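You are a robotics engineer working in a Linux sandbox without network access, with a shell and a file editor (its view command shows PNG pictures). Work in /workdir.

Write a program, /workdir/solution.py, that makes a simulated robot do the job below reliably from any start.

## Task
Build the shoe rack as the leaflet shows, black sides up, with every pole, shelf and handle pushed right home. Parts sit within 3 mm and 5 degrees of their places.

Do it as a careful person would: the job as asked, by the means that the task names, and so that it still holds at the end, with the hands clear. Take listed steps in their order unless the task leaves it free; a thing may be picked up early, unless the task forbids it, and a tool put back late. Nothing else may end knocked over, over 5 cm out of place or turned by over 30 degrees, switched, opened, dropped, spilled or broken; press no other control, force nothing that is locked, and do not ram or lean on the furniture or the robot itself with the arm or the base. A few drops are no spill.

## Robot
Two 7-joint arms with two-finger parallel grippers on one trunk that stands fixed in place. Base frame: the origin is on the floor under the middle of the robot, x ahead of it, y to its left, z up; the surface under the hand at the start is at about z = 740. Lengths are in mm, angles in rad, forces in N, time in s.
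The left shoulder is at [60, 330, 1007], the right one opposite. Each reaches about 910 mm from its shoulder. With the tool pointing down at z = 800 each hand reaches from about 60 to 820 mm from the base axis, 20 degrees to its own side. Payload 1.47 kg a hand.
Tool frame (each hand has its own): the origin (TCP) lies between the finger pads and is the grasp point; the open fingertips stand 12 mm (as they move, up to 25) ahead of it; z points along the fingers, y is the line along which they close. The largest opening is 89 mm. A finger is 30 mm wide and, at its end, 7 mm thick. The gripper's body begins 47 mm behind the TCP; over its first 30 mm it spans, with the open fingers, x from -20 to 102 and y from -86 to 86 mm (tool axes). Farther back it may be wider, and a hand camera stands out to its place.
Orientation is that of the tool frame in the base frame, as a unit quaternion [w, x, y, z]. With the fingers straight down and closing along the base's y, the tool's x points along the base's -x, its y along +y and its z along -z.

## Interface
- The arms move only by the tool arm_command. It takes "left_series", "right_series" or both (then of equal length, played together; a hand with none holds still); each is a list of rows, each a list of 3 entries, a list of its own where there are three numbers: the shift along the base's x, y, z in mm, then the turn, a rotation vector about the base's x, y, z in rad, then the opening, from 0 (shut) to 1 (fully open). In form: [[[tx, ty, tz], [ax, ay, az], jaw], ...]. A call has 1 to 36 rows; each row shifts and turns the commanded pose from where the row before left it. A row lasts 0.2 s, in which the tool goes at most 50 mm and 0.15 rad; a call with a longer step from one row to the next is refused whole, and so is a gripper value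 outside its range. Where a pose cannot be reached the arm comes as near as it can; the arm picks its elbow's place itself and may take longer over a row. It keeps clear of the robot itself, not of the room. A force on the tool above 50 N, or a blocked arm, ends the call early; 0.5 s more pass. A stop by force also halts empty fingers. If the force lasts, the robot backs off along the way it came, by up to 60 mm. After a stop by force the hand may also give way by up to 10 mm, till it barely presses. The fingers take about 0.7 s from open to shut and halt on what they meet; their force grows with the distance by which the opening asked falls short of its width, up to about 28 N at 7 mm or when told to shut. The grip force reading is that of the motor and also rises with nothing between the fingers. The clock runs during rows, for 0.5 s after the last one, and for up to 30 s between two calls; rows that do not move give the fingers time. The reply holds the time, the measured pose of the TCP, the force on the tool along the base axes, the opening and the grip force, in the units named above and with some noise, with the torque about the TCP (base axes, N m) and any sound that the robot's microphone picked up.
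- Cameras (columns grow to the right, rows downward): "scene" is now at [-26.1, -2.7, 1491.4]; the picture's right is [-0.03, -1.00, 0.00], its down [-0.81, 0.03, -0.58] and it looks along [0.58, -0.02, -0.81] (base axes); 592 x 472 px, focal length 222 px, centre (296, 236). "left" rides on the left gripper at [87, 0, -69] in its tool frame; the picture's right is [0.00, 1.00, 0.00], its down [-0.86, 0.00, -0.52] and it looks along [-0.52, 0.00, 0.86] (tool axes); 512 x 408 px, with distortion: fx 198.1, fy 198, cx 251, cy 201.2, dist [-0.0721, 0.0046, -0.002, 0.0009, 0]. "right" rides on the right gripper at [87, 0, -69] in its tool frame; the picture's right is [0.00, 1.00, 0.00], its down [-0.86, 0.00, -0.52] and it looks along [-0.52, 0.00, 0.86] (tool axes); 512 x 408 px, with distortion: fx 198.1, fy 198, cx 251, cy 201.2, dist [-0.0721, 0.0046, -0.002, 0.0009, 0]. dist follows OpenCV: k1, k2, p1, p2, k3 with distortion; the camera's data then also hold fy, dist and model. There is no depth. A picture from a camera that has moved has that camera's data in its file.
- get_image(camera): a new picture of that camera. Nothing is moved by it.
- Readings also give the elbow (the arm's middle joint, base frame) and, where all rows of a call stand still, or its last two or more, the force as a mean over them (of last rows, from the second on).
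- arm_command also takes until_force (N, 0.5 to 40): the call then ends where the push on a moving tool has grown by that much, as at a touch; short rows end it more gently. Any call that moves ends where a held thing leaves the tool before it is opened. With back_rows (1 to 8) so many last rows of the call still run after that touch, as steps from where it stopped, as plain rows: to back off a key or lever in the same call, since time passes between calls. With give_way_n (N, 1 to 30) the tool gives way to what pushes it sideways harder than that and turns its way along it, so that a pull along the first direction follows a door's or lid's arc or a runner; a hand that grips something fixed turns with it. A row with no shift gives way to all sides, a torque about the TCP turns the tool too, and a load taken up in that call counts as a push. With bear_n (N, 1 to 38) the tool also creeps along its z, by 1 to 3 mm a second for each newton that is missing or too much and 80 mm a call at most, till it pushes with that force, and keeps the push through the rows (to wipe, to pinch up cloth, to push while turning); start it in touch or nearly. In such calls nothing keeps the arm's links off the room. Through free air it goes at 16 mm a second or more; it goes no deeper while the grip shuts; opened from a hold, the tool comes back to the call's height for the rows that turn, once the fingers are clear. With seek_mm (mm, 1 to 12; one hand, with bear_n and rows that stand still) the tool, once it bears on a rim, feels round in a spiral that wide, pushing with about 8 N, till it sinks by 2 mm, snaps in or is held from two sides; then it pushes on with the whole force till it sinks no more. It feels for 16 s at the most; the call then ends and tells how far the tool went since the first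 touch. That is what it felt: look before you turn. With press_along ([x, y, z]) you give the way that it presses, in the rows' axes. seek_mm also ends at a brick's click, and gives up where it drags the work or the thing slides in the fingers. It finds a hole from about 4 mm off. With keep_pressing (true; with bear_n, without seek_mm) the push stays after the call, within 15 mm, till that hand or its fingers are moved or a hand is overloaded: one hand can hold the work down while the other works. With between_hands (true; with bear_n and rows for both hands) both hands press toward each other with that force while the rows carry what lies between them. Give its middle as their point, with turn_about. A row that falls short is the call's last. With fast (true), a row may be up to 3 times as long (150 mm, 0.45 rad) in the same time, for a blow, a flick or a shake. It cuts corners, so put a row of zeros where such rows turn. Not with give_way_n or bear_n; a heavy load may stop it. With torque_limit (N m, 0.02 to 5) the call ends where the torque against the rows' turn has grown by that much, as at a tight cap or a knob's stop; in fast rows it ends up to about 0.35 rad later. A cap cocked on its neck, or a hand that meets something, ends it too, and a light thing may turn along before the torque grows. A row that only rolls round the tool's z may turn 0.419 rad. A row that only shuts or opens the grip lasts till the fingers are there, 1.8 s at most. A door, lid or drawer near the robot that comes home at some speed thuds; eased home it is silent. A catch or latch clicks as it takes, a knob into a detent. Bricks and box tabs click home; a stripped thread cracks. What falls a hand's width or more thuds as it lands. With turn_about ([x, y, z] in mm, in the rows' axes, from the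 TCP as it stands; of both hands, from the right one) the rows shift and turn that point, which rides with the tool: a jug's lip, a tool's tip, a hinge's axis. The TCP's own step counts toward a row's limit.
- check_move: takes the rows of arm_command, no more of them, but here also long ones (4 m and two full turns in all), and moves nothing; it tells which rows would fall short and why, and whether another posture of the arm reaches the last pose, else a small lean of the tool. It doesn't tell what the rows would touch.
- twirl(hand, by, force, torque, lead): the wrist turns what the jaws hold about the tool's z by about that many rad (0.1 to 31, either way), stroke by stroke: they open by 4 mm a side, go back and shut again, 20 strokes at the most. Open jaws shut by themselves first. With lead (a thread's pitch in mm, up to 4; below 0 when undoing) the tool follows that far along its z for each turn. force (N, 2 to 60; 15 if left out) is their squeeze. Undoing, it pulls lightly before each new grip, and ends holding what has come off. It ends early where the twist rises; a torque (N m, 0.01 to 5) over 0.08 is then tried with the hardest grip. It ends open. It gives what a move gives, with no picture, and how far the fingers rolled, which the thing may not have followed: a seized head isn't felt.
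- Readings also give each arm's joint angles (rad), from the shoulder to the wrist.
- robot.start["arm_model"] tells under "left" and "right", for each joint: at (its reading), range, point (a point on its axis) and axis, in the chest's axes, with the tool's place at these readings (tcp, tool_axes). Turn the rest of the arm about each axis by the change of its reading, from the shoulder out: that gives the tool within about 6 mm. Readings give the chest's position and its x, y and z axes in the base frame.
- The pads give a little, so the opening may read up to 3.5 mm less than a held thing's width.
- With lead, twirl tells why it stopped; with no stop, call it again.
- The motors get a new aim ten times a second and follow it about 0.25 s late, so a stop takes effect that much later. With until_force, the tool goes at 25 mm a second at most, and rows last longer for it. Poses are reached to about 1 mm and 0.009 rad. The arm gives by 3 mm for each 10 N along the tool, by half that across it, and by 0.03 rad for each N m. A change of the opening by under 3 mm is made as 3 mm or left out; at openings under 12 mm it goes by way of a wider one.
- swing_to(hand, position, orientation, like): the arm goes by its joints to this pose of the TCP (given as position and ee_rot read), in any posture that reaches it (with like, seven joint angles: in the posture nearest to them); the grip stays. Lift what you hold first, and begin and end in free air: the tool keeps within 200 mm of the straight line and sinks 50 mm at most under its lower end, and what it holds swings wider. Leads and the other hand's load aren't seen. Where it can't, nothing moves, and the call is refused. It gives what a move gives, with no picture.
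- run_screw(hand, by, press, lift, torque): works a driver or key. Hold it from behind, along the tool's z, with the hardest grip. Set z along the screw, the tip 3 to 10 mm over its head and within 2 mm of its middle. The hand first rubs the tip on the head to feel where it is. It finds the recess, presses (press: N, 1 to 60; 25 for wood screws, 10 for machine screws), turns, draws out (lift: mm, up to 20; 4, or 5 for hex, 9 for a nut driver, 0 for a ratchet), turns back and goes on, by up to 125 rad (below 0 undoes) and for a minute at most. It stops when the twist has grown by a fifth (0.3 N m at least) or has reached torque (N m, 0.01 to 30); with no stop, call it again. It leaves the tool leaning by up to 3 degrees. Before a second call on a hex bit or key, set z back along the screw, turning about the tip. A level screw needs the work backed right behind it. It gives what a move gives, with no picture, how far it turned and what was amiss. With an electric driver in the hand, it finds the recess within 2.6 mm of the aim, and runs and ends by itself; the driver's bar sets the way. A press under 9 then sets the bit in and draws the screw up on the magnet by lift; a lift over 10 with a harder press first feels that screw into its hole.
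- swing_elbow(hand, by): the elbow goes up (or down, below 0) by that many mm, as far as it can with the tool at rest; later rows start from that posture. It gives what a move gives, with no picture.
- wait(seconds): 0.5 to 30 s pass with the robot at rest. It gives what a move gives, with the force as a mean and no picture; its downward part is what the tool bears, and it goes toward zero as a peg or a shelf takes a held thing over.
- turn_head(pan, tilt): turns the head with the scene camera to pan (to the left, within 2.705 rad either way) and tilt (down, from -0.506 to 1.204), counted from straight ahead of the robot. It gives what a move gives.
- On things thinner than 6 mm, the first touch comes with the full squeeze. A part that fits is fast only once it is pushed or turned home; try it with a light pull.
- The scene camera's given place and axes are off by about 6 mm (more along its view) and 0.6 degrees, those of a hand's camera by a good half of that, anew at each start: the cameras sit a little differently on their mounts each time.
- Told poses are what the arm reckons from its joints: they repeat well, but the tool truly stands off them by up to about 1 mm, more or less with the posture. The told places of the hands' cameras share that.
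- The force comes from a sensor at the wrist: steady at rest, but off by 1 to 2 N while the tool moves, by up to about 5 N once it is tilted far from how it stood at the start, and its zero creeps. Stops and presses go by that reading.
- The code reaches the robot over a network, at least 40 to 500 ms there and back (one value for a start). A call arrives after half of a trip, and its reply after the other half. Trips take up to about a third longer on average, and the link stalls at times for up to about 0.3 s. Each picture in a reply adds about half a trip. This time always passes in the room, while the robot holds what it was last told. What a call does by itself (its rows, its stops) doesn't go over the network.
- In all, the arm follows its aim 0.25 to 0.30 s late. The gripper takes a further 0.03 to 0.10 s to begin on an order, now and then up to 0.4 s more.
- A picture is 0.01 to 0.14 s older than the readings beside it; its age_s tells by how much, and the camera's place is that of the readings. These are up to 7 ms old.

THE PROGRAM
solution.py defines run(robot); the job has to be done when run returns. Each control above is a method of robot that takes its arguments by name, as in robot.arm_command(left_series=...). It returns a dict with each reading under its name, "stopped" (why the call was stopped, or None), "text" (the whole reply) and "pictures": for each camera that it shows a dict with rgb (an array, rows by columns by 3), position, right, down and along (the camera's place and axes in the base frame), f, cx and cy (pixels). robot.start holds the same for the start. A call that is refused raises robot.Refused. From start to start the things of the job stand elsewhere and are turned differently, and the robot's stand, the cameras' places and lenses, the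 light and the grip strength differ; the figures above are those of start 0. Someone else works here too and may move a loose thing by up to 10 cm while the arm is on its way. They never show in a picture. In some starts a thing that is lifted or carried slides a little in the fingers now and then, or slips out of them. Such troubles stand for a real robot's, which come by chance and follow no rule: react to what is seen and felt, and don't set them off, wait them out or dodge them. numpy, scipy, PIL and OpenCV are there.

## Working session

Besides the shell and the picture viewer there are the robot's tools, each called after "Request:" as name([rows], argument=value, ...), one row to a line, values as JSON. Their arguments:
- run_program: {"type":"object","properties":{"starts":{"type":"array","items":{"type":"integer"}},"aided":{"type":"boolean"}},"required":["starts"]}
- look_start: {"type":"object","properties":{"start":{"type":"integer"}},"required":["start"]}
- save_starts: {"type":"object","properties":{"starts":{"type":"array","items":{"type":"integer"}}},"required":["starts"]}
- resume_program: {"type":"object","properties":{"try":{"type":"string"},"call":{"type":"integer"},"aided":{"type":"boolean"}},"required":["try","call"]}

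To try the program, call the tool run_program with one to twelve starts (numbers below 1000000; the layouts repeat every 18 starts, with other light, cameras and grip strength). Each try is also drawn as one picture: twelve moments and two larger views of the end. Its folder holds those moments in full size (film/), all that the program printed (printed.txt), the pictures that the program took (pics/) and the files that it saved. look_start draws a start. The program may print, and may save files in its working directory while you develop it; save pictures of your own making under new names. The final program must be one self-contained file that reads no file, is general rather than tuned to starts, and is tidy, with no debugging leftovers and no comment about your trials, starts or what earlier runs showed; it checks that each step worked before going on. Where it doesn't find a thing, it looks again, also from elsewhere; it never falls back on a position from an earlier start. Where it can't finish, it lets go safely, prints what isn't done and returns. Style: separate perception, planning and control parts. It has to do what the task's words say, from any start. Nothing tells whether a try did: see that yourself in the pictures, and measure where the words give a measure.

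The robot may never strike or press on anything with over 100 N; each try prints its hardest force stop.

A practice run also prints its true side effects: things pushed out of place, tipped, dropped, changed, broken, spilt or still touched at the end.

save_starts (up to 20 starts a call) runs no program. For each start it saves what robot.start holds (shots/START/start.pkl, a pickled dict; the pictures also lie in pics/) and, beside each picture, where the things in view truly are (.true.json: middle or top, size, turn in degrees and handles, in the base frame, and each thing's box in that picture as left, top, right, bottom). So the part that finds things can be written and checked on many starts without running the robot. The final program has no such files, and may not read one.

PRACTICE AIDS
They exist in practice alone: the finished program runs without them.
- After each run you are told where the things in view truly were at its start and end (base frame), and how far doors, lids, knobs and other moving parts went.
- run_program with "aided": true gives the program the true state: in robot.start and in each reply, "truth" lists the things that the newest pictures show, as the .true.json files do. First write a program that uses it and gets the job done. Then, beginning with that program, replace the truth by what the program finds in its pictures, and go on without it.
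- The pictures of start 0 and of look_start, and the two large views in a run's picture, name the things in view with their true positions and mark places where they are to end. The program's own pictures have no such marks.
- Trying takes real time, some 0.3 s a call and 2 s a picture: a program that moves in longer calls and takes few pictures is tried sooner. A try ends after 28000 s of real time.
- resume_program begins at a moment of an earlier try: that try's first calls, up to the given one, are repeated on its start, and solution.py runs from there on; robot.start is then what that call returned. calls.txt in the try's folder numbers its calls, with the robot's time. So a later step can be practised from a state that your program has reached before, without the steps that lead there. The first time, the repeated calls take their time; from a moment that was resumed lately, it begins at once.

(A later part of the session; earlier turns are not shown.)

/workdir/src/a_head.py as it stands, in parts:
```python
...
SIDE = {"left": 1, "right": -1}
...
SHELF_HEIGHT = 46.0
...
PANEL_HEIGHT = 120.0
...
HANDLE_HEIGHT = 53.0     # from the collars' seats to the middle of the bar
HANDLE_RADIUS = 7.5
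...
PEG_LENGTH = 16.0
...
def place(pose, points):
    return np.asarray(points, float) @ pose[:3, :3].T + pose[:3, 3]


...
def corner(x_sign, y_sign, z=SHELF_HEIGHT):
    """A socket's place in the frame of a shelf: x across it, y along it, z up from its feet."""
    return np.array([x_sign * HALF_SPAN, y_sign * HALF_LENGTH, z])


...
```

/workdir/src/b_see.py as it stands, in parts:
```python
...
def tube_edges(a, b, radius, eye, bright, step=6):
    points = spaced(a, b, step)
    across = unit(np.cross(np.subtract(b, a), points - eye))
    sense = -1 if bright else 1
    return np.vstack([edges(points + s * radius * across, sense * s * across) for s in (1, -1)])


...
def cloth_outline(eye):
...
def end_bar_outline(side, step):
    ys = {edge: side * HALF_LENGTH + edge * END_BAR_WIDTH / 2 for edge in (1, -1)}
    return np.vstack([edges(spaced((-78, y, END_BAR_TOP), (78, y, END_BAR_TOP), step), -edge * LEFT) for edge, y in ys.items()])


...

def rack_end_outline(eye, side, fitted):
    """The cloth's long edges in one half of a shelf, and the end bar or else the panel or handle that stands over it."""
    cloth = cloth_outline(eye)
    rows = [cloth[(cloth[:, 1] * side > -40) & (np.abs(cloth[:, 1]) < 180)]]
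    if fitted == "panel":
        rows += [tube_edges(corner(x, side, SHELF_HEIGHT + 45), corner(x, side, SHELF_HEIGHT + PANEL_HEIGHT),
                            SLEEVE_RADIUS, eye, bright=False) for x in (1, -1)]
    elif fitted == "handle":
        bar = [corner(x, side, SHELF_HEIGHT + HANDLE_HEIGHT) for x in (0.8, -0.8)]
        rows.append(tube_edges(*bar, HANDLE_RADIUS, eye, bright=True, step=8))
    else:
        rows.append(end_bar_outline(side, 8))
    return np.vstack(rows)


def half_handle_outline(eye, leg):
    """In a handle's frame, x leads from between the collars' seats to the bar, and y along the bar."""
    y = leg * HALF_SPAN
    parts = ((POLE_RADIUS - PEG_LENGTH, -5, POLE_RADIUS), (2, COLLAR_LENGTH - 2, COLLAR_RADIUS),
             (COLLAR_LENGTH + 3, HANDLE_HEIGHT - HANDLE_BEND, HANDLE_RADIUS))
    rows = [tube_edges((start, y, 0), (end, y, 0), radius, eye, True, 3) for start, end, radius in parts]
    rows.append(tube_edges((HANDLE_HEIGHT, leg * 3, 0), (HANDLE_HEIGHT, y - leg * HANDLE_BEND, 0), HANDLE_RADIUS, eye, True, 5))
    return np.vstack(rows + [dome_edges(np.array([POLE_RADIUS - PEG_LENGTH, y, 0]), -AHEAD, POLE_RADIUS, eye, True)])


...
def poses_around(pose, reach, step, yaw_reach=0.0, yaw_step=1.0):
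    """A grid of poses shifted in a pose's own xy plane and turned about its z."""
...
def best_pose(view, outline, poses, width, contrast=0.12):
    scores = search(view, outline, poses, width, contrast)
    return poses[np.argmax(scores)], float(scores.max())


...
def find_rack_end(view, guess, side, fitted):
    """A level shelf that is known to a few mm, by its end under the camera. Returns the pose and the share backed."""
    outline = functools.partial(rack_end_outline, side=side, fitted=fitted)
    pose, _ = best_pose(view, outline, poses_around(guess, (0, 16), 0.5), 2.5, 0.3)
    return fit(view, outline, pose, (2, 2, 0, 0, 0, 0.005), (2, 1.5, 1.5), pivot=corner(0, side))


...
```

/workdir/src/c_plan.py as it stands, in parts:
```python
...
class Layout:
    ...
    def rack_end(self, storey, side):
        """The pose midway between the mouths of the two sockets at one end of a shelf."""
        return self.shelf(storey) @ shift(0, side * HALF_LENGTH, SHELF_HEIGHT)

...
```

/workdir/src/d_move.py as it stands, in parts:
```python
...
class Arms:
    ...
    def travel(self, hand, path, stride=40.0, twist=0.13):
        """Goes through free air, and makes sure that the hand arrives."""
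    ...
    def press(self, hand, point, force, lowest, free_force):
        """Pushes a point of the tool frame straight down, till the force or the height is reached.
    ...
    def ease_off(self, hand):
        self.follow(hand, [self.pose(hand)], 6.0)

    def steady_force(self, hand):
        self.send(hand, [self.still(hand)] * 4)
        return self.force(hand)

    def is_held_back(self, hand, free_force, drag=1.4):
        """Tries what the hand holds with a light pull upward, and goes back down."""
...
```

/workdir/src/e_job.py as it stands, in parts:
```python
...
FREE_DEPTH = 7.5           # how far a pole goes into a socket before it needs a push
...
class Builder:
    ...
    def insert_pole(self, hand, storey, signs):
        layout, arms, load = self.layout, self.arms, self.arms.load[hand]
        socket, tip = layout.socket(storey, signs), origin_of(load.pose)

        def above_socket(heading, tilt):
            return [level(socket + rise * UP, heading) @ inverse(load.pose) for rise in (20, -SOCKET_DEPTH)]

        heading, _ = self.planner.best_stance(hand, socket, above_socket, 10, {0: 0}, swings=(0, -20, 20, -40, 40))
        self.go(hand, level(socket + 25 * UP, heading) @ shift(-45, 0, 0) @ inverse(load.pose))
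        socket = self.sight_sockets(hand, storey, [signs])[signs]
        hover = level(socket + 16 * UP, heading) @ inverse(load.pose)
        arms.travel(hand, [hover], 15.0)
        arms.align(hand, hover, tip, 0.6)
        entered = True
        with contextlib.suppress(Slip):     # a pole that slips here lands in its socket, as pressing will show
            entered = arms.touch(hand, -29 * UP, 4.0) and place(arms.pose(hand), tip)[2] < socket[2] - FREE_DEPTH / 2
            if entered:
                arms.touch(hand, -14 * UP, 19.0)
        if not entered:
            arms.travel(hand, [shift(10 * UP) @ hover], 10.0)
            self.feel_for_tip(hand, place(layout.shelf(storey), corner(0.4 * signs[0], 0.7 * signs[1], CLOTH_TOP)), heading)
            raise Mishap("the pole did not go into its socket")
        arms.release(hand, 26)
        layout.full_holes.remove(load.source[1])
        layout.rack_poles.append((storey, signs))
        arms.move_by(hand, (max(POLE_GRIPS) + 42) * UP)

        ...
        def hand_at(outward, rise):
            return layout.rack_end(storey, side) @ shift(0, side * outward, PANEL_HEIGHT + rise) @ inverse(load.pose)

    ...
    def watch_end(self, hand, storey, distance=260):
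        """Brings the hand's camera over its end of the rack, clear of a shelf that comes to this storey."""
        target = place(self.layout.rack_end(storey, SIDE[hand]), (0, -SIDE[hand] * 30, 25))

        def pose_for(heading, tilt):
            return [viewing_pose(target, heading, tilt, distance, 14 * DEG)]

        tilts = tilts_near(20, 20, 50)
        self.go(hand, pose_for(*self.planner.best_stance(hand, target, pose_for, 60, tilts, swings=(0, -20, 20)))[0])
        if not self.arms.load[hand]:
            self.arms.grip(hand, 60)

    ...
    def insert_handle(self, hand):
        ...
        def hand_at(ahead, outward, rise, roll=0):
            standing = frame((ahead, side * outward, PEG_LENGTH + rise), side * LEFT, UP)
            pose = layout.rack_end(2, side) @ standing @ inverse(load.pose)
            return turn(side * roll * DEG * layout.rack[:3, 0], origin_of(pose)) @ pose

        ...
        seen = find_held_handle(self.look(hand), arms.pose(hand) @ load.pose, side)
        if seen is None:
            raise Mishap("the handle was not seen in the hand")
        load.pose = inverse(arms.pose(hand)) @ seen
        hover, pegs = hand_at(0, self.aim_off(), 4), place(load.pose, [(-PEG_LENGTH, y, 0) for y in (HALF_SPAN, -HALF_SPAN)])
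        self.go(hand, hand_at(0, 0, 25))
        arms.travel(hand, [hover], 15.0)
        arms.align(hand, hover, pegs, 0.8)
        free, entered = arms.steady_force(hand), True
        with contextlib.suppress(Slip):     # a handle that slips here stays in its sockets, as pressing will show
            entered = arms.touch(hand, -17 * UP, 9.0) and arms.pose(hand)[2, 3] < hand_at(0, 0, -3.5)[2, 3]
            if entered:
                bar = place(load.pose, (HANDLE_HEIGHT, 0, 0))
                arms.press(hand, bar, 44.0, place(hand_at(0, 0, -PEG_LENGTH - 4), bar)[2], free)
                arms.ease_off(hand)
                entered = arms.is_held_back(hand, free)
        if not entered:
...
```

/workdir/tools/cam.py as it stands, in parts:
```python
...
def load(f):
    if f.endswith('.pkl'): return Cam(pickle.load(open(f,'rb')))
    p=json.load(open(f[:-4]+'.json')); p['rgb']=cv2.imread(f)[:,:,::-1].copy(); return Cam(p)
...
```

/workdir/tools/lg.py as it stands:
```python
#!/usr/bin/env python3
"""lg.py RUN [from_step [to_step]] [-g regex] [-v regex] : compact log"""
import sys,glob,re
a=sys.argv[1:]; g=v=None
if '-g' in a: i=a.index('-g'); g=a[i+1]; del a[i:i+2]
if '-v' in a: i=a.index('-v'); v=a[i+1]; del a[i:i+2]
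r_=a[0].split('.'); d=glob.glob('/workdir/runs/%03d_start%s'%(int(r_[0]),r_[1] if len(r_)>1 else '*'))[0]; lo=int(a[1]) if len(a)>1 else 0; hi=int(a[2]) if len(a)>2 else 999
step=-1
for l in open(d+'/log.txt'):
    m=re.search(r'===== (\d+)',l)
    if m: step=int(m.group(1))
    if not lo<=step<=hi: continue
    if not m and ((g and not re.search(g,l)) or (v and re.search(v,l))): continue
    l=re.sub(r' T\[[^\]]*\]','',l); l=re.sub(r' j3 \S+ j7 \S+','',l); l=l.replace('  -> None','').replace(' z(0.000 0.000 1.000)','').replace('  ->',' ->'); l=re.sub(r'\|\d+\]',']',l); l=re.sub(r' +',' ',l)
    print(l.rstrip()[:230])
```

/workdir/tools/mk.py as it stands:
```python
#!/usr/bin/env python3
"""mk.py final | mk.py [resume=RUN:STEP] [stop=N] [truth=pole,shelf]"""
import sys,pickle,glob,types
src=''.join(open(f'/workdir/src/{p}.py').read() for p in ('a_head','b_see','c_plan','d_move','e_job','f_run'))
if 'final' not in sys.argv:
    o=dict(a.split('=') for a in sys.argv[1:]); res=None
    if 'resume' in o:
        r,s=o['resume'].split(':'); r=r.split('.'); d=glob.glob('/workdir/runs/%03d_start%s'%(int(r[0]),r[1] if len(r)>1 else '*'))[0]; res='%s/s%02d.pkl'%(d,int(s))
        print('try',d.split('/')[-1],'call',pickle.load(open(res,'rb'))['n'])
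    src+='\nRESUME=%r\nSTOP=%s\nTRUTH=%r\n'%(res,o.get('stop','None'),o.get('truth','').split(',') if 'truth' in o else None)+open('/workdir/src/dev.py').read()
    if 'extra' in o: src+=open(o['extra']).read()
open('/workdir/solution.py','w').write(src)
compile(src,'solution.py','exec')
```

View /workdir/tmp/o.png

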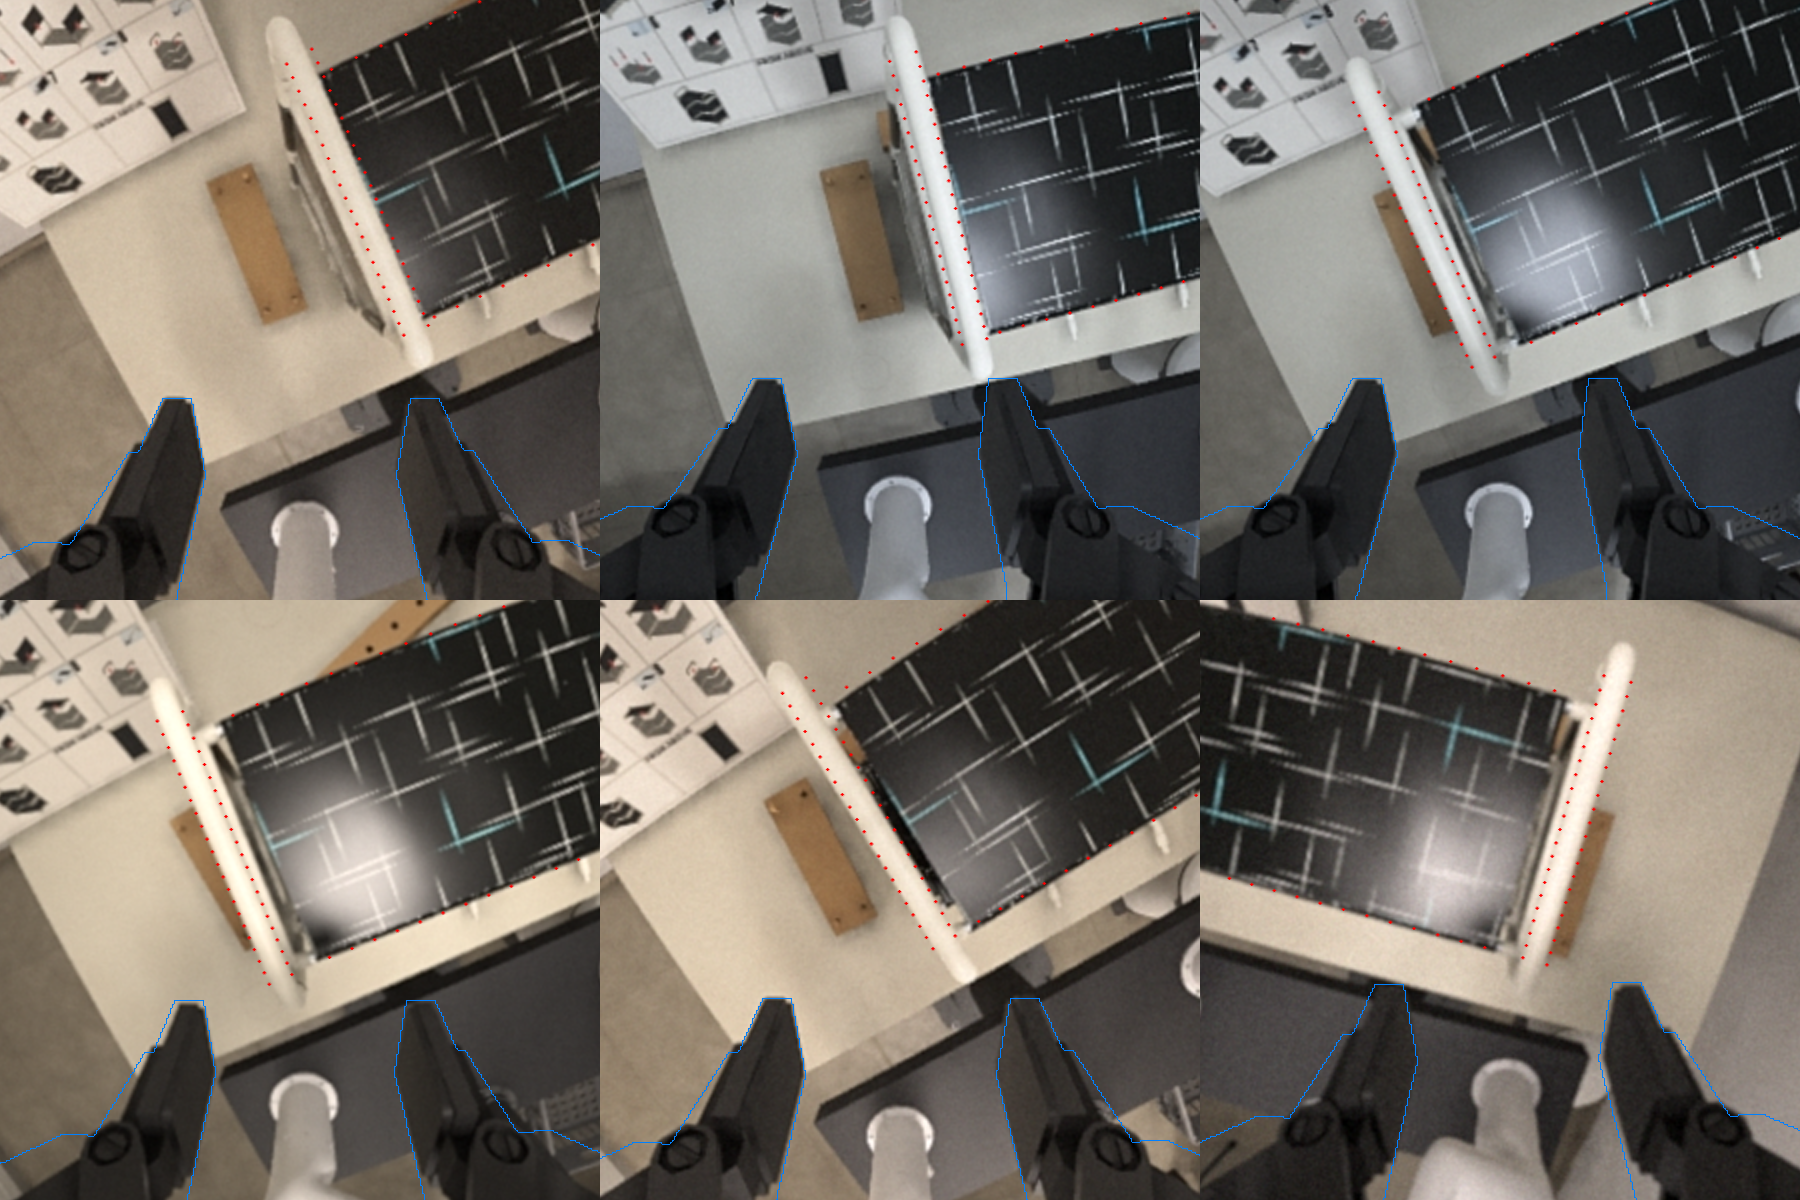

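```bash
cd /workdir; python3 - <<'E'
import re
p='src/b_see.py'; s=open(p).read()
old=s[s.index('def rack_end_outline'):s.index('def half_handle_outline')]
new='''def rack_end_outline(eye, side, fitted):
    """The cloth's long edges in one half of a shelf, with the end bar and the panel or handle that stands there."""
    cloth = cloth_outline(eye)
    rows = [cloth[(cloth[:, 1] * side > -40) & (np.abs(cloth[:, 1]) < 180)]]
    if fitted == "panel":
        rows += [tube_edges(corner(x, side, SHELF_HEIGHT + 45), corner(x, side, SHELF_HEIGHT + PANEL_HEIGHT),
                            SLEEVE_RADIUS, eye, bright=False) for x in (1, -1)]
    else:
        rows.append(end_bar_outline(side, 8))
    if fitted == "handle":
        bar = [corner(x, side, SHELF_HEIGHT + HANDLE_HEIGHT) for x in (0.6, -0.6)]
        rows.append(tube_edges(*bar, HANDLE_RADIUS, eye, bright=True, step=4))
    return np.vstack(rows)


'''
s=s.replace(old,new)
s=s.replace('''    pose, _ = best_pose(view, outline, poses_around(guess, (0, 16), 0.5), 2.5, 0.3)
''','''    pose, _ = best_pose(view, outline, poses_around(guess, (0, 50 if fitted == "handle" else 16), 0.5), 2.5, 0.3)
''')
open(p,'w').write(s)
p='src/e_job.py'; s=open(p).read()
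s=s.replace('''        """Brings the hand's camera over its end of the rack, clear of a shelf that comes to this storey."""
        target = place(self.layout.rack_end(storey, SIDE[hand]), (0, -SIDE[hand] * 30, 25))
''','''        """Brings the hand's camera over its end of the rack, clear of a shelf that comes to this storey.

        A handle is seen from further out, so that it shows against the cloth.
        """
        outward = 120 if SIDE[hand] in self.layout.rack_handles else -30
        target = place(self.layout.rack_end(storey, SIDE[hand]), (0, SIDE[hand] * outward, 25))
''')
open(p,'w').write(s)
E
python3 tools/mk.py resume=48.61:17 truth=handle,shelf
```

```text
try 048_start61 call 632
```

Request:
resume_program(try="048_start61", call=632, aided=true)

```text
start 61: the program ran to its end; ended at 1742 s after 332 calls; force stops 0; side effects: none; picture: runs/050_start61/film.png
truly, at the start (base frame, mm): cloth shelf middle [477.0, -14.0, 763.0], turned -93.0 degrees; cloth shelf middle [475.0, 455.0, 763.0], turned 0.0 degrees; cloth shelf middle [486.0, -493.0, 763.0], turned 0.0 degrees; steel pole middle [647.0, 117.0, 825.0], turned -71.0 degrees; steel pole middle [665.0, 70.0, 825.0], turned -71.0 degrees; steel pole middle [678.0, 25.0, 825.0], turned -71.0 degrees; steel pole middle [695.0, -23.0, 825.0], turned -71.0 degrees; sleeved panel middle [500.0, 247.0, 812.0], turned -85.0 degrees; sleeved panel middle [507.0, -289.0, 812.0], turned -85.0 degrees; steel pole middle [711.0, -70.0, 825.0], turned -71.0 degrees; steel pole middle [729.0, -115.0, 825.0], turned -71.0 degrees; steel pole middle [748.0, -166.0, 825.0], turned -71.0 degrees; steel pole middle [763.0, -211.0, 825.0], turned -71.0 degrees; sleeved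 panel middle [496.0, 296.0, 812.0], turned -85.0 degrees; sleeved panel middle [512.0, -339.0, 812.0], turned -85.0 degrees; rack handle middle [267.0, 124.0, 748.0], turned 0.0 degrees
truly, at the end (base frame, mm): cloth shelf middle [480.0, -16.0, 763.0], turned -92.0 degrees; cloth shelf middle [480.0, -16.0, 934.0], turned -92.0 degrees; cloth shelf middle [480.0, -16.0, 1106.0], turned 88.0 degrees; sleeved panel middle [487.0, 187.0, 846.0], turned -92.0 degrees; sleeved panel middle [474.0, -219.0, 846.0], turned -91.0 degrees; steel pole middle [372.0, -215.0, 1019.0], turned -47.0 degrees; sleeved panel middle [487.0, 187.0, 1017.0], turned -92.0 degrees; sleeved panel middle [473.0, -218.0, 1017.0], turned -92.0 degrees; rack handle middle [486.0, 187.0, 1151.0], turned 88.0 degrees; rack handle middle [288.0, -184.0, 748.0], turned -6.0 degrees
(step 18 call 773) right handle: the handle did not go into its sockets
(step 18 call 804) right handle: the handle did not go into its sockets
(step 18 call 834) right handle: the handle did not go into its sockets
(step 18 call 863) right handle: the handle did not go into its sockets
(step 18 call 890) right handle: the handle did not go into its sockets
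(step 18 call 917) right handle: the handle did not go into its sockets
(step 18 call 951) right handle: the handle did not go into its sockets
NOT DONE ['right handle']
calls 964 clock 1741.9 cpu 10
```

```bash
cd /workdir; python3 tools/lg.py 50 632 806 -v 'route|best_|raise_elbow' | cut -c1-260
```

```text
(no output)
```

```bash
cd /workdir; cat tools/lg.py; ls runs | tail -5; head -5 runs/050_start61/log.txt
```

```text
#!/usr/bin/env python3
"""lg.py RUN [from_step [to_step]] [-g regex] [-v regex] : compact log"""
import sys,glob,re
a=sys.argv[1:]; g=v=None
if '-g' in a: i=a.index('-g'); g=a[i+1]; del a[i:i+2]
if '-v' in a: i=a.index('-v'); v=a[i+1]; del a[i:i+2]
r_=a[0].split('.'); d=glob.glob('/workdir/runs/%03d_start%s'%(int(r_[0]),r_[1] if len(r_)>1 else '*'))[0]; lo=int(a[1]) if len(a)>1 else 0; hi=int(a[2]) if len(a)>2 else 999
step=-1
for l in open(d+'/log.txt'):
    m=re.search(r'===== (\d+)',l)
    if m: step=int(m.group(1))
    if not lo<=step<=hi: continue
    if not m and ((g and not re.search(g,l)) or (v and re.search(v,l))): continue
    l=re.sub(r' T\[[^\]]*\]','',l); l=re.sub(r' j3 \S+ j7 \S+','',l); l=l.replace('  -> None','').replace(' z(0.000 0.000 1.000)','').replace('  ->',' ->'); l=re.sub(r'\|\d+\]',']',l); l=re.sub(r' +',' ',l)
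    print(l.rstrip()[:230])
048_start55
048_start58
048_start61
049_start61
050_start61
[632|0] ===== 17 left handle
[632|0] route [(479, -218, 1220), (300, -458, 1220), (300, -458, 1180)] gap 9 stretch 564
[633|1122] travel  -> None right at <389.6 -337.3 1220.1 y-6.43 z(0.044 0.002 -0.999)> F[-0.3  0.7  1.2] T[-0.09, -0.03, 0.0] o0.0 j3 -0.09 j7 0.13 sw4
[634|1125] travel  -> None right at <300.2 -458.9 1179.9 y-28.38 z(-0.002 -0.001 -1.000)> F[-0.1  1.   1.2] T[-0.14, -0.01, 0.0] o0.0 j3 -0.24 j7 0.20 sw19
[634|1125] route [(496, 180, 1220), (300, 422, 1220), (300, 422, 1180)] gap 9 stretch 581
```

```bash
cd /workdir; python3 tools/lg.py 50 17 18 -v 'route|best_|raise_elbow|travel' | head -120; head -c 600 runs/049_start61/log.txt; cat runs/049_start61/printed.txt
```

```text
[632] ===== 17 left handle
[637] grip -> 26.100 left at <300.2 421.4 1179.8 y20.39 z(0.002 -0.002 -1.000)> F[-0.4 0.2 0.8] o26.1 sw16
[639] >> left hand out of reach, approached as far as the arm can: row 1
[641] >> left hand out of reach, approached as far as the arm can: row 1
[642] view 642 left
[642] truth
[642] find_on_table -> (<242.7 124.7 748.5 y-0.52>, 0.639)
[642] find_handle -> <242.7 124.7 748.5 y-0.52>
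[644] view 644 left
[644] truth
[648] align left at <295.2 131.9 800.5 y89.35 z(0.051 -0.003 -0.999)> F[-0.3 0. 1. ] o26.1 sw-1
[649] touch -> True left at <295.6 131.6 766.3 y89.35 z(0.051 -0.003 -0.999)> F[-0.5 0.1 1.8] o26.1 sw-1
[651] grip -> 14.700 left at <294.6 131.6 766.9 y89.35 z(0.051 -0.003 -0.999)> F[-0.3 0. 0.7] o14.7 sw-1
[656] grip -> 60.000 right at <386.6 -218.8 1316.4 y18.60 z(0.324 0.107 -0.940)> F[0. 0.7 1.2] o60.0 sw-4
[657] view 657 right
[657] HELD handle truth-belief [-0.4 -0.5 0.5] tilt 92 yaw -2.0
[657] truth ha[240, 277, 1038]|-2.0,92
[657] find_on_table -> (<480.0 -28.7 1082.0 y-2.66>, 0.739)
[657] find_shelf_outline -> (<480.6 -15.3 1082.0 y-2.66>, 0.718)
[657] find_rack_end -> (<480.6 -15.6 1082.0 y-2.67>, 0.994)
[657] track_rack -> 5.937
[658] grip -> 0.000 right at <386.7 -218.9 1316.4 y18.60 z(0.324 0.107 -0.940)> F[0. 0.6 1.2] o0.0 sw-4
[659] align right at <483.2 -215.6 1161.5 y14.84 z(0.080 0.018 -0.997)> F[-0.3 1. 1.3] o0.0 sw-1
[660] touch -> True right at <483.5 -215.4 1141.5 y14.84 z(0.082 0.019 -0.996)> F[-0.1 0.8 2. ] o0.0 sw-1
[663] press -> 1115.690 right at <483.6 -215.1 1140.9 y14.95 z(0.084 0.023 -0.996)> F[ 0.1 0.2 16.7] o0.0 sw-1
[667] view 667 left
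[667] HELD handle truth-belief [-0.5 0.1 -0.4] tilt 94 yaw -173.0
[667] truth ha[411, 295, 1208]|-173.0,94
[667] find_sockets -> {(-1, 1):[ 385. 192.8 1128. ], (1, 1):[ 589. 183.2 1128. ]}
[669] >> left hand out of reach, approached as far as the arm can: row 1
[671] view 671 left
[671] HELD handle truth-belief [-0.4 0.2 -0.2] tilt 50 yaw 87.0
[671] truth ha[402, 120, 1193]|87.0,50
[671] find_held_handle -> <401.7 138.1 1176.1 y-92.35 z(0.030 0.661 0.750)>
[678] align left at <496.8 206.4 1198.9 y-2.58 z(-0.045 -0.998 0.052)> F[0. 0.5 1.1] o14.7 sw-1 other [ 0.2 0.2 16.9]
[679] steady_force -> [-0.1 0.5 1. ] left at <496.9 206.7 1199.0 y-2.58 z(-0.045 -0.998 0.051)> F[-0.1 0.5 1. ] o14.7 sw-1 other [ 0.1 0.1 17.1]
[680] touch -> True left at <496.8 206.2 1187.2 y-2.83 z(-0.050 -0.997 0.052)> F[-0.7 -0.5 2. ] o14.7 sw-2
[686] press -> 1178.698 left at <496.1 206.7 1177.5 y-2.67 z(-0.047 -0.997 0.055)> F[ 0.4 1.2 42.8] o15.3 sw-3
[687] ease_off left at <496.2 207.7 1178.1 y-2.59 z(-0.045 -0.998 0.054)> F[ 0. -0.1 3.8] o14.7 sw-3
[689] steady_force -> [-0.3 0.3 -2.6] left at <496.6 207.3 1180.7 y-2.67 z(-0.047 -0.998 0.051)> F[-0.3 0.3 -2.6] o14.7 sw-3
[691] grip -> 29.700 left at <496.2 207.1 1177.5 y-2.59 z(-0.045 -0.998 0.047)> F[-0.1 0.1 1.1] o29.7 sw-3
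[693] ease_off right at <484.1 -214.0 1152.1 y15.39 z(0.094 0.035 -0.995)> F[-0.3 0.9 1.5] o0.0 sw-1
[696] grip -> 0.000 left at <499.5 267.3 1174.0 y-2.59 z(-0.045 -0.998 0.047)> F[0.1 0.1 1. ] o0.0 sw-9
[700] align left at <498.8 184.6 1232.8 y-18.44 z(0.085 -0.026 -0.996)> F[-0.4 -0.2 0.7] o0.0 sw-1
[701] touch -> True left at <498.4 184.3 1213.2 y-18.33 z(0.083 -0.026 -0.996)> F[-0.4 -0.3 1. ] o0.0 sw1
[706] press -> 1185.956 left at <498.2 184.6 1211.2 y-18.32 z(0.084 -0.030 -0.996)> F[-0.3 0.3 43.2] o0.0 sw1
[707] ease_off left at <498.6 184.6 1212.1 y-18.66 z(0.090 -0.029 -0.995)> F[-0.5 0. 3.9] o0.0 sw1
[708] press_home -> -0.044
[709] align left at <559.9 182.9 1234.2 y-16.48 z(0.248 -0.072 -0.966)> F[-0.5 0.3 1.1] o0.0 sw-2
[710] touch -> True left at <560.2 183.0 1214.2 y-16.49 z(0.250 -0.072 -0.966)> F[-0.7 0.3 1.6] o0.0 sw-1
[715] press -> 1185.820 left at <559.9 183.3 1212.9 y-16.24 z(0.250 -0.074 -0.965)> F[-0.5 0.3 36.3] o0.0 sw-1
[716] ease_off left at <559.3 182.6 1213.9 y-16.38 z(0.250 -0.070 -0.966)> F[-0.1 0.2 3.3] o0.0 sw-1
[717] press_home -> -0.180
[719] align left at <434.6 186.5 1233.5 y-21.46 z(0.082 -0.030 -0.996)> F[-0.2 0.3 0.6] o0.0 sw6
[720] touch -> True left at <434.7 186.1 1212.5 y-21.46 z(0.082 -0.030 -0.996)> F[-0.4 0.2 1.4] o0.0 sw6
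[725] press -> 1185.950 left at <434.7 186.2 1211.2 y-21.47 z(0.083 -0.034 -0.996)> F[-0.7 0.3 37.2] o0.0 sw6
[726] ease_off left at <433.9 186.4 1212.0 y-21.46 z(0.083 -0.036 -0.996)> F[-0.4 0. 3.5] o0.0 sw6
[727] press_home -> -0.050
[727] ===== 18 right handle
[730] >> left hand out of reach, approached as far as the arm can: row 1
[733] grip -> 26.100 right at <300.1 -455.0 1179.3 y-27.41 z(0.008 0.000 -1.000)> F[0.1 0.8 1.9] o26.1 sw18
[736] >> right hand out of reach, approached as far as the arm can: row 1
[737] view 737 right
[737] truth ha[487, 188, 1151]|88.0,0
[737] find_on_table -> (<263.8 -185.2 748.5 y-5.09>, 0.817)
[737] find_handle -> <263.8 -185.2 748.5 y-5.09>
[739] view 739 right
[739] truth ha[486, 186, 1151]|88.0,0
[739] align right at <312.0 -197.6 800.7 y-95.35 z(0.206 -0.028 -0.978)> F[0. 1.8 1.5] o26.1 sw5
[740] touch -> True right at <312.6 -197.4 768.5 y-95.40 z(0.204 -0.024 -0.979)> F[-0.7 0.3 3.5] o26.1 sw2
[742] grip -> 14.700 right at <312.5 -197.3 769.4 y-95.49 z(0.206 -0.025 -0.978)> F[0.2 0.6 1.8] o14.7 sw2
[746] grip -> 60.300 left at <407.8 312.2 1316.5 y-2.90 z(0.342 -0.019 -0.939)> F[-0.7 0. 0.8] o60.3 sw2
[747] view 747 left
[747] HELD handle truth-belief [267.6 474. 115.8] tilt 0 yaw 88.0
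[747] truth ha[487, 187, 1151]|88.0,0
[747] find_on_table -> (<479.8 -4.9 1082.0 y-2.13>, 0.670)
[747] find_shelf_outline -> (<477.8 -56.6 1082.0 y-2.21>, 0.344)
[747] find_rack_end -> (<479.4 -16.8 1082.0 y-2.22>, 0.849)
[747] track_rack -> 2.911
[748] grip -> 0.000 left at <407.7 312.2 1316.5 y-2.90 z(0.342 -0.019 -0.939)> F[-0.4 -0.2 0.9] o0.0 sw2
[750] align left at <499.8 182.0 1233.2 y-18.55 z(0.081 -0.025 -0.996)> F[-0.6 0. 0.6] o0.0 sw0
[751] touch -> True left at <499.7 181.8 1213.0 y-18.55 z(0.081 -0.025 -0.996)> F[-0.6 -0.1 1.7] o0.0 sw-0
[755] press -> 1186.726 left at <500.2 181.8 1211.8 y-18.56 z(0.074 -0.020 -0.997)> F[-1. 0.2 17.4] o0.0 sw0
[758] >> right hand out of reach, approached as far as the arm can: row 1
[760] view 760 right
[760] HELD handle truth-belief [104.5 505.8 -60.4] tilt 0 yaw 88.0
[760] truth ha[486, 186, 1150]|88.0,0
[760] find_sockets -> {(-1, -1):[ 370.5 -215.4 1128. ], (1, -1):[ 576. -222.9 1128. ]}
[762] >> right hand out of reach, approached as far as the arm can: row 1
[764] view 764 right
[764] HELD handle truth-belief [ 91.6 327.7 -40.8] tilt 0 yaw 88.0
[764] truth ha[486, 186, 1150]|88.0,0
[764] find_held_handle -> <392.9 -160.8 1174.7 y88.15 z(-0.025 -0.642 0.766)>
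[768] align right at <480.8 -241.5 1197.4 y-2.34 z(0.041 0.973 0.226)> F[-0.2 0.9 1.5] o14.7 sw1 other [-0.4 0. 17.4]
[769] steady_force -> [-0.2 0.9 1.4] right at <480.7 -241.4 1197.3 y-2.34 z(0.041 0.973 0.226)> F[-0.2 0.9 1.4] o14.7 sw1 other [-0.4 0.2 17.3]
[770] touch -> False right at <479.7 -241.1 1183.4 y-1.70 z(0.029 0.972 0.234)> F[-1.1 1.8 7.8] o14.7 sw-3 other [ 0.2 -0.8 17.5]
[772] ease_off left at <500.2 181.5 1212.0 y-19.01 z(0.075 -0.023 -0.997)> F[-0.1 0.1 2.9] o0.0 sw0
[773] EXC Miss('the handle did not go into its sockets')
[773] ===== 18 right handle
[777] >> right hand out of reach, approached as far as the arm can: row 1
[781] grip -> 60.000 left at <407.6 309.9 1316.9 y-3.24 z(0.340 -0.022 -0.940)> F[-0.6 -0.3 0.9] o60.0 sw1
[782] view 782 left
[782] HELD handle truth-belief [208.4 664.3 -13.2] tilt 0 yaw 88.0
[782] truth ha[487, 187, 1151]|88.0,0
[782] find_on_table -> (<478.7 -5.1 1082.0 y-2.07>, 0.681)
[782] find_shelf_outline -> (<476.9 -55.5 1082.0 y-2.14>, 0.355)
[782] find_rack_end -> (<478.3 -16.6 1082.0 y-2.17>, 0.785)
[782] track_rack -> 1.932
[783] grip -> 0.000 left at <407.6 310.0 1316.9 y-3.24 z(0.340 -0.022 -0.940)> F[-0.3 -0.3 0.9] o0.0 sw1
[785] align left at <497.7 182.3 1233.1 y-18.66 z(0.086 -0.030 -0.996)> F[-0.2 0. 0.7] o0.0 sw0
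[786] touch -> True left at <498.2 181.9 1212.7 y-18.66 z(0.084 -0.030 -0.996)> F[-0.5 0.1 1.5] o0.0 sw-0
[790] press -> 1186.266 left at <498.1 181.8 1211.4 y-18.78 z(0.077 -0.025 -0.997)> F[-0.5 0.3 16.9] o0.0 sw-0
[792] view 792 right
[792] HELD handle truth-belief [105. 505.9 -59.4] tilt 0 yaw 88.0
[792] truth ha[486, 187, 1150]|88.0,0
[792] find_sockets -> {(-1, -1):[ 370.5 -215. 1128. ], (1, -1):[ 575.5 -223.1 1128. ]}
[795] view 795 right
[795] HELD handle truth-belief [ 90.5 328.5 -40.7] tilt 0 yaw 88.0
[795] truth ha[486, 187, 1150]|88.0,0
[795] find_held_handle -> <394.3 -166.0 1182.4 y88.25 z(-0.024 -0.498 0.867)>
[8|1489] press  -> (1177.505, 41.600) right at <479.0 -242.0 1176.6 y-2.33 z(0.038 0.974 0.225)> F[-0.5 -1.5  8.8] T[-0.15, 0.35, 0.03] o14.7 j3 -0.89 j7 -0.59 sw-1
<479.1 -241.1 1184.1 y-1.91 z(0.031 0.976 0.217)> [-0.4  1.7  0.8] [-0.14, 0.0, 0.0] 14.7 [('shelf', [480.0, -16.0, 763.0], -92.0, 0), ('shelf', [480.0, -16.0, 934.0], -92.0, 0), ('shelf', [481.0, -17.0, 1105.0], 88.0, 0)]
[ 471.7 -222.3 1188.2]
<478.2 -241.2 1182.6 y-1.90 z(0.031 0.973 0.231)> [-0.2  1.3 13.8] [0.09, 0.4, 0.03] 15.3 [('shelf', [480.0, -16.0, 763.0], -92.0, 0), ('shelf', [480.0, -16.0, 934.0], -92.0, 0), ('shelf', [480.0, -17.0, 1105.0], 88.0, 0)]
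<479.0 -241.6 1181.4 y-1.86 z(0.029 0.972 0.232)> [-0.3  0.5 28.1] [0.43, 0.54, 0.03] 15.3 [('shelf', [480.0, -16.0, 763.0], -92.0, 0), ('shelf', [480.0, -15.0, 934.0], -92.0, 0), ('shelf', [481.0, -16.0, 1105.0], 88.0, 0)]
<478.8 -243.0 1179.5 y-1.88 z(0.029 0.974 0.224)> [-0.9 -2.1 35. ] [0.59, 0.53, 0.16] 15.3 [('shelf', [480.0, -15.0, 763.0], -92.0, 0), ('shelf', [481.0, -12.0, 934.0], -92.0, 0), ('shelf', [482.0, -8.0, 1104.0], 88.0, 0)]
<479.3 -242.2 1176.8 y-2.09 z(0.034 0.976 0.215)> [-0.6 -2.6 37.2] [0.65, 0.42, 0.22] 15.3 [('shelf', [480.0, -15.0, 763.0], -92.0, 0), ('shelf', [481.0, -9.0, 934.0], -92.0, 0), ('shelf', [483.0, -1.0, 1104.0], 88.0, 0)]
<479.4 -241.0 1175.3 y-2.00 z(0.033 0.975 0.218)> [-0.2 -2.  38.8] [0.66, 0.39, 0.09] 15.3 [('shelf', [480.0, -15.0, 763.0], -92.0, 0), ('shelf', [481.0, -7.0, 933.0], -92.0, 0), ('shelf', [483.0, 3.0, 1104.0], 88.0, 0)]
<478.6 -240.5 1174.6 y-2.09 z(0.034 0.975 0.218)> [ 0.2 -1.7 41.1] [0.7, 0.45, -0.01] 15.3 [('shelf', [480.0, -15.0, 763.0], -92.0, 0), ('shelf', [480.0, -6.0, 933.0], -92.0, 0), ('shelf', [483.0, 5.0, 1104.0], 88.0, 0)]
<478.7 -241.1 1173.4 y-2.11 z(0.033 0.975 0.221)> [ 0.  -1.6 42.5] [0.72, 0.47, 0.05] 15.3 [('shelf', [480.0, -15.0, 763.0], -92.0, 0), ('shelf', [480.0, -5.0, 933.0], -92.0, 0), ('shelf', [483.0, 6.0, 1104.0], 88.0, 0)]
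<479.0 -242.0 1176.6 y-2.33 z(0.038 0.974 0.225)> [-0.5 -1.5  8.8] [-0.15, 0.35, 0.03] 14.7 [('shelf', [480.0, -15.0, 763.0], -92.0, 0), ('shelf', [480.0, -10.0, 934.0], -92.0, 0), ('shelf', [482.0, -3.0, 1105.0], 88.0, 0)]
```

```bash
cd /workdir; python3 - <<'E'
p='src/b_see.py'; s=open(p).read()
s=s.replace('(0, 50 if fitted == "handle" else 16)','(0, 65 if fitted == "handle" else 16)')
s=s.replace('"""A level shelf that is known to a few mm, by its end under the camera. Returns the pose and the share backed."""',
 '"""A level shelf that is roughly known, by its end under the camera. Returns the pose and the share backed."""')
open(p,'w').write(s)
p='src/e_job.py'; s=open(p).read()
old=s[s.index("        free, entered = arms.steady_force(hand), True"):s.index("        if not entered:\n            arms.travel(hand, [hand_at(0, 0, 20)], 10.0)")]
new='''        free, entered, bar = arms.steady_force(hand), True, place(load.pose, (HANDLE_HEIGHT, 0, 0))
        mouth = place(hand_at(0, 0, 0), bar)[2]
        with contextlib.suppress(Slip):     # a handle that slips here stays in its sockets, as pressing will show
            entered = arms.press(hand, bar, 11.0, mouth - FREE_DEPTH, free) < mouth - FREE_DEPTH / 2
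            if entered:
                arms.press(hand, bar, 44.0, mouth - PEG_LENGTH - 4, free)
                arms.ease_off(hand)
                entered = arms.is_held_back(hand, free)
'''
s=s.replace(old,new)
open(p,'w').write(s)
E
python3 tools/mk.py resume=48.61:17 truth=handle,shelf
```

```text
try 048_start61 call 632
```

Request:
resume_program(try="048_start61", call=632, aided=true)

```text
start 61: the program ran to its end; ended at 1448 s after 185 calls; force stops 0; side effects: none; picture: runs/051_start61/film.png
truly, at the start (base frame, mm): cloth shelf middle [477.0, -14.0, 763.0], turned -93.0 degrees; cloth shelf middle [475.0, 455.0, 763.0], turned 0.0 degrees; cloth shelf middle [486.0, -493.0, 763.0], turned 0.0 degrees; steel pole middle [647.0, 117.0, 825.0], turned -71.0 degrees; steel pole middle [665.0, 70.0, 825.0], turned -71.0 degrees; steel pole middle [678.0, 25.0, 825.0], turned -71.0 degrees; steel pole middle [695.0, -23.0, 825.0], turned -71.0 degrees; sleeved panel middle [500.0, 247.0, 812.0], turned -85.0 degrees; sleeved panel middle [507.0, -289.0, 812.0], turned -85.0 degrees; steel pole middle [711.0, -70.0, 825.0], turned -71.0 degrees; steel pole middle [729.0, -115.0, 825.0], turned -71.0 degrees; steel pole middle [748.0, -166.0, 825.0], turned -71.0 degrees; steel pole middle [763.0, -211.0, 825.0], turned -71.0 degrees; sleeved panel middle [496.0, 296.0, 812.0], turned -85.0 degrees; sleeved panel middle [512.0, -339.0, 812.0], turned -85.0 degrees; rack handle middle [267.0, 124.0, 748.0], turned 0.0 degrees
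truly, at the end (base frame, mm): cloth shelf middle [479.0, -16.0, 763.0], turned -92.0 degrees; cloth shelf middle [479.0, -16.0, 934.0], turned -92.0 degrees; cloth shelf middle [479.0, -15.0, 1105.0], turned 88.0 degrees; sleeved panel middle [487.0, 186.0, 846.0], turned -92.0 degrees; sleeved panel middle [472.0, -219.0, 846.0], turned -92.0 degrees; steel pole middle [370.0, -214.0, 1019.0], turned -48.0 degrees; sleeved panel middle [487.0, 187.0, 1017.0], turned -92.0 degrees; sleeved panel middle [472.0, -218.0, 1017.0], turned -93.0 degrees; rack handle middle [487.0, 187.0, 1152.0], turned 88.0 degrees; rack handle middle [471.0, -218.0, 1151.0], turned -92.0 degrees
NOT DONE []
calls 817 clock 1447.7 cpu 5
```

```bash
cd /workdir; python3 tools/lg.py 51 17 18 -g 'press|steady|ease|EXC|>>|find_held|align' | head -70
```

```text
[632] ===== 17 left handle
[639] >> left hand out of reach, approached as far as the arm can: row 1
[641] >> left hand out of reach, approached as far as the arm can: row 1
[644] align left at <294.6 132.1 801.1 y89.19 z(0.052 0.001 -0.999)> F[-0.3 -0.2 0.8] o26.1 sw-1
[655] align right at <483.2 -215.4 1162.2 y15.19 z(0.082 0.023 -0.996)> F[-0.1 0.7 1.3] o0.0 sw-1
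[659] press -> 1115.773 right at <482.7 -215.7 1140.9 y15.20 z(0.078 0.018 -0.997)> F[ 0.6 0.4 17.2] o0.0 sw-1
[665] >> left hand out of reach, approached as far as the arm can: row 1
[667] find_held_handle -> <403.7 140.1 1176.9 y-92.80 z(0.031 0.643 0.765)>
[674] align left at <496.3 207.0 1200.1 y-2.65 z(-0.047 -0.996 0.072)> F[0. 0.1 1. ] o14.7 sw-3 other [ 0.1 0.6 17. ]
[675] steady_force -> [0.1 0.3 0.9] left at <496.1 207.1 1200.1 y-2.65 z(-0.047 -0.996 0.072)> F[0.1 0.3 0.9] o14.7 sw-3 other [ 0.3 0.5 17. ]
[678] press -> 1189.610 left at <495.7 206.8 1188.2 y-2.90 z(-0.051 -0.996 0.077)> F[ 0. -1.4 2.6] o14.7 sw-4 other [ 0.3 1.4 17.1]
[684] press -> 1178.314 left at <495.5 206.8 1176.9 y-2.89 z(-0.051 -0.996 0.079)> F[-0.5 -0.4 42.3] o15.3 sw-6 other [ 0.5 1.1 16.6]
[685] ease_off left at <495.2 207.2 1177.6 y-2.74 z(-0.048 -0.996 0.078)> F[-0.1 -1.9 7.2] o15.3 sw-5 other [ 0. 1.8 17. ]
[687] steady_force -> [-0.1 -2. -2.7] left at <495.8 207.5 1179.2 y-2.91 z(-0.051 -0.996 0.073)> F[-0.1 -2. -2.7] o14.7 sw-5 other [ 0.2 2.1 17.1]
[691] ease_off right at <482.2 -215.4 1141.3 y15.31 z(0.076 0.018 -0.997)> F[0.4 0.8 3.8] o0.0 sw-1
[698] align left at <499.1 183.8 1233.0 y-18.20 z(0.082 -0.021 -0.996)> F[-0.5 0.1 0.8] o0.0 sw-2
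[704] press -> 1185.948 left at <499.1 184.2 1211.2 y-18.09 z(0.087 -0.022 -0.996)> F[-0.6 0.5 43.8] o0.0 sw1
[705] ease_off left at <498.8 184.8 1212.2 y-17.98 z(0.088 -0.020 -0.996)> F[-0.1 -0.1 2.7] o0.0 sw1
[706] press_home -> -0.052
[707] align left at <558.9 183.3 1235.0 y-16.78 z(0.245 -0.078 -0.966)> F[-0.2 0.1 0.8] o0.0 sw-3
[714] press -> 1185.915 left at <559.3 182.7 1213.0 y-16.77 z(0.248 -0.081 -0.965)> F[-0.3 0.1 36.7] o0.0 sw-1
[715] ease_off left at <558.7 183.2 1214.0 y-16.92 z(0.251 -0.079 -0.965)> F[-0.3 0.1 2.5] o0.0 sw-1
[716] press_home -> -0.085
[717] align left at <432.7 186.2 1232.9 y-21.23 z(0.087 -0.033 -0.996)> F[-0.5 -0.1 0.8] o0.0 sw10
[722] press -> 1185.815 left at <433.7 186.9 1211.1 y-21.13 z(0.088 -0.029 -0.996)> F[-0.6 0. 36. ] o0.0 sw10
[723] ease_off left at <433.6 187.4 1211.9 y-21.13 z(0.085 -0.026 -0.996)> F[-0.4 -0.3 3.1] o0.0 sw10
[724] press_home -> -0.185
[724] ===== 18 right handle
[727] >> left hand out of reach, approached as far as the arm can: row 1
[733] >> right hand out of reach, approached as far as the arm can: row 1
[738] align right at <312.5 -198.0 800.8 y-94.64 z(0.209 -0.016 -0.978)> F[-0.2 1.5 1.4] o26.1 sw-1
[750] align left at <499.7 182.2 1233.2 y-18.55 z(0.083 -0.026 -0.996)> F[-0.6 0. 0.6] o0.0 sw0
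[754] press -> 1186.780 left at <498.5 183.1 1212.1 y-18.90 z(0.090 -0.031 -0.995)> F[-0.8 -0.3 16.4] o0.0 sw-0
[758] >> right hand out of reach, approached as far as the arm can: row 1
[761] >> right hand out of reach, approached as far as the arm can: row 1
[763] find_held_handle -> <392.9 -160.1 1173.3 y87.86 z(-0.028 -0.665 0.747)>
[766] align right at <480.1 -240.3 1198.2 y-2.05 z(0.034 0.980 0.194)> F[0. 0.9 1.4] o14.7 sw3 other [-0.5 -0.1 15.2]
[767] steady_force -> [0. 0.9 1.5] right at <479.8 -240.2 1198.2 y-2.05 z(0.034 0.980 0.194)> F[0. 0.9 1.5] o14.7 sw3 other [-0.5 -0.1 15.4]
[770] press -> 1188.669 right at <480.2 -240.0 1186.1 y-1.81 z(0.030 0.980 0.198)> F[-0.7 2.3 2.1] o14.7 sw-0 other [-0.2 -0.9 15.3]
[774] press -> 1176.718 right at <480.7 -240.3 1174.1 y-1.94 z(0.034 0.980 0.198)> F[-0.5 0. 35. ] o14.7 sw-3 other [-0.1 0.6 15.2]
[775] ease_off right at <481.4 -240.4 1174.5 y-2.08 z(0.037 0.980 0.194)> F[-0.9 1. 5.4] o14.7 sw-2 other [-0.2 0.1 15.4]
[777] steady_force -> [-0.5 1. -1.8] right at <480.9 -240.1 1176.6 y-2.08 z(0.037 0.981 0.189)> F[-0.5 1. -1.8] o14.7 sw-1 other [-0.3 0.2 15.5]
[781] ease_off left at <498.5 182.9 1212.2 y-19.02 z(0.084 -0.028 -0.996)> F[-0.2 -0.3 2.8] o0.0 sw-0
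[787] align right at <484.1 -214.7 1233.5 y15.19 z(0.084 0.023 -0.996)> F[-0.1 0.5 1.6] o0.0 sw4
[793] press -> 1185.676 right at <484.7 -214.2 1210.9 y15.17 z(0.083 0.031 -0.996)> F[-0.1 0.8 44.3] o0.0 sw5
[794] ease_off right at <484.3 -214.5 1211.7 y15.17 z(0.081 0.029 -0.996)> F[0.1 0.8 3.9] o0.0 sw5
[795] press_home -> -0.324
[796] align right at <547.2 -218.0 1233.8 y13.05 z(0.165 0.033 -0.986)> F[0. 0.7 1.4] o0.0 sw-5
[802] press -> 1185.751 right at <546.0 -218.1 1212.0 y12.79 z(0.170 0.039 -0.985)> F[ 0.4 0.2 37.7] o0.0 sw-2
[803] ease_off right at <546.1 -218.1 1213.0 y12.67 z(0.170 0.041 -0.985)> F[0. 0.5 4.6] o0.0 sw-1
[804] press_home -> -0.249
[805] align right at <419.1 -211.6 1233.2 y18.42 z(0.084 0.032 -0.996)> F[0. 0.9 0.8] o0.0 sw12
[810] press -> 1185.394 right at <418.9 -212.1 1210.7 y18.53 z(0.087 0.036 -0.996)> F[ 0.1 0.8 35.9] o0.0 sw14
[811] ease_off right at <418.8 -211.6 1211.8 y18.65 z(0.086 0.032 -0.996)> F[0. 0.7 4.4] o0.0 sw14
[812] press_home -> -0.606
[817] >> right hand out of reach, approached as far as the arm can: row 1
```

```bash
cd /workdir; cp -r src tmp/src_bak5; python3 tools/mk.py resume=46.53:17 truth=handle,shelf
```

```text
try 046_start53 call 576
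```

Request:
resume_program(try="046_start53", call=576, aided=true)

```text
start 53: the program ran to its end; ended at 1274 s after 192 calls; force stops 0; side effects: none; picture: runs/052_start53/film.png
truly, at the start (base frame, mm): cloth shelf middle [530.0, -120.0, 763.0], turned -90.0 degrees; cloth shelf middle [529.0, 360.0, 763.0], turned 1.0 degrees; cloth shelf middle [632.0, -586.0, 763.0], turned -1.0 degrees; steel pole middle [686.0, 28.0, 825.0], turned -79.0 degrees; steel pole middle [699.0, -21.0, 825.0], turned -79.0 degrees; steel pole middle [705.0, -68.0, 825.0], turned -79.0 degrees; steel pole middle [715.0, -118.0, 825.0], turned -79.0 degrees; sleeved panel middle [569.0, 153.0, 812.0], turned -94.0 degrees; sleeved panel middle [624.0, -386.0, 812.0], turned -92.0 degrees; steel pole middle [725.0, -167.0, 825.0], turned -79.0 degrees; steel pole middle [737.0, -214.0, 825.0], turned -79.0 degrees; steel pole middle [749.0, -266.0, 825.0], turned -79.0 degrees; steel pole middle [758.0, -313.0, 825.0], turned -79.0 degrees; sleeved panel middle [572.0, 203.0, 812.0], turned -94.0 degrees; sleeved panel middle [622.0, -436.0, 812.0], turned -92.0 degrees; rack handle middle [337.0, 23.0, 748.0], turned 9.0 degrees
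truly, at the end (base frame, mm): cloth shelf middle [531.0, -120.0, 763.0], turned -90.0 degrees; cloth shelf middle [530.0, -120.0, 934.0], turned -90.0 degrees; cloth shelf middle [530.0, -120.0, 1105.0], turned 90.0 degrees; sleeved panel middle [530.0, 82.0, 846.0], turned -90.0 degrees; sleeved panel middle [532.0, -323.0, 846.0], turned -90.0 degrees; steel pole middle [429.0, -323.0, 1019.0], turned -69.0 degrees; sleeved panel middle [529.0, 83.0, 1017.0], turned -90.0 degrees; sleeved panel middle [531.0, -323.0, 1017.0], turned -90.0 degrees; rack handle middle [530.0, 83.0, 1152.0], turned 90.0 degrees; rack handle middle [530.0, -322.0, 1151.0], turned -90.0 degrees
NOT DONE []
calls 768 clock 1273.9 cpu 4
```

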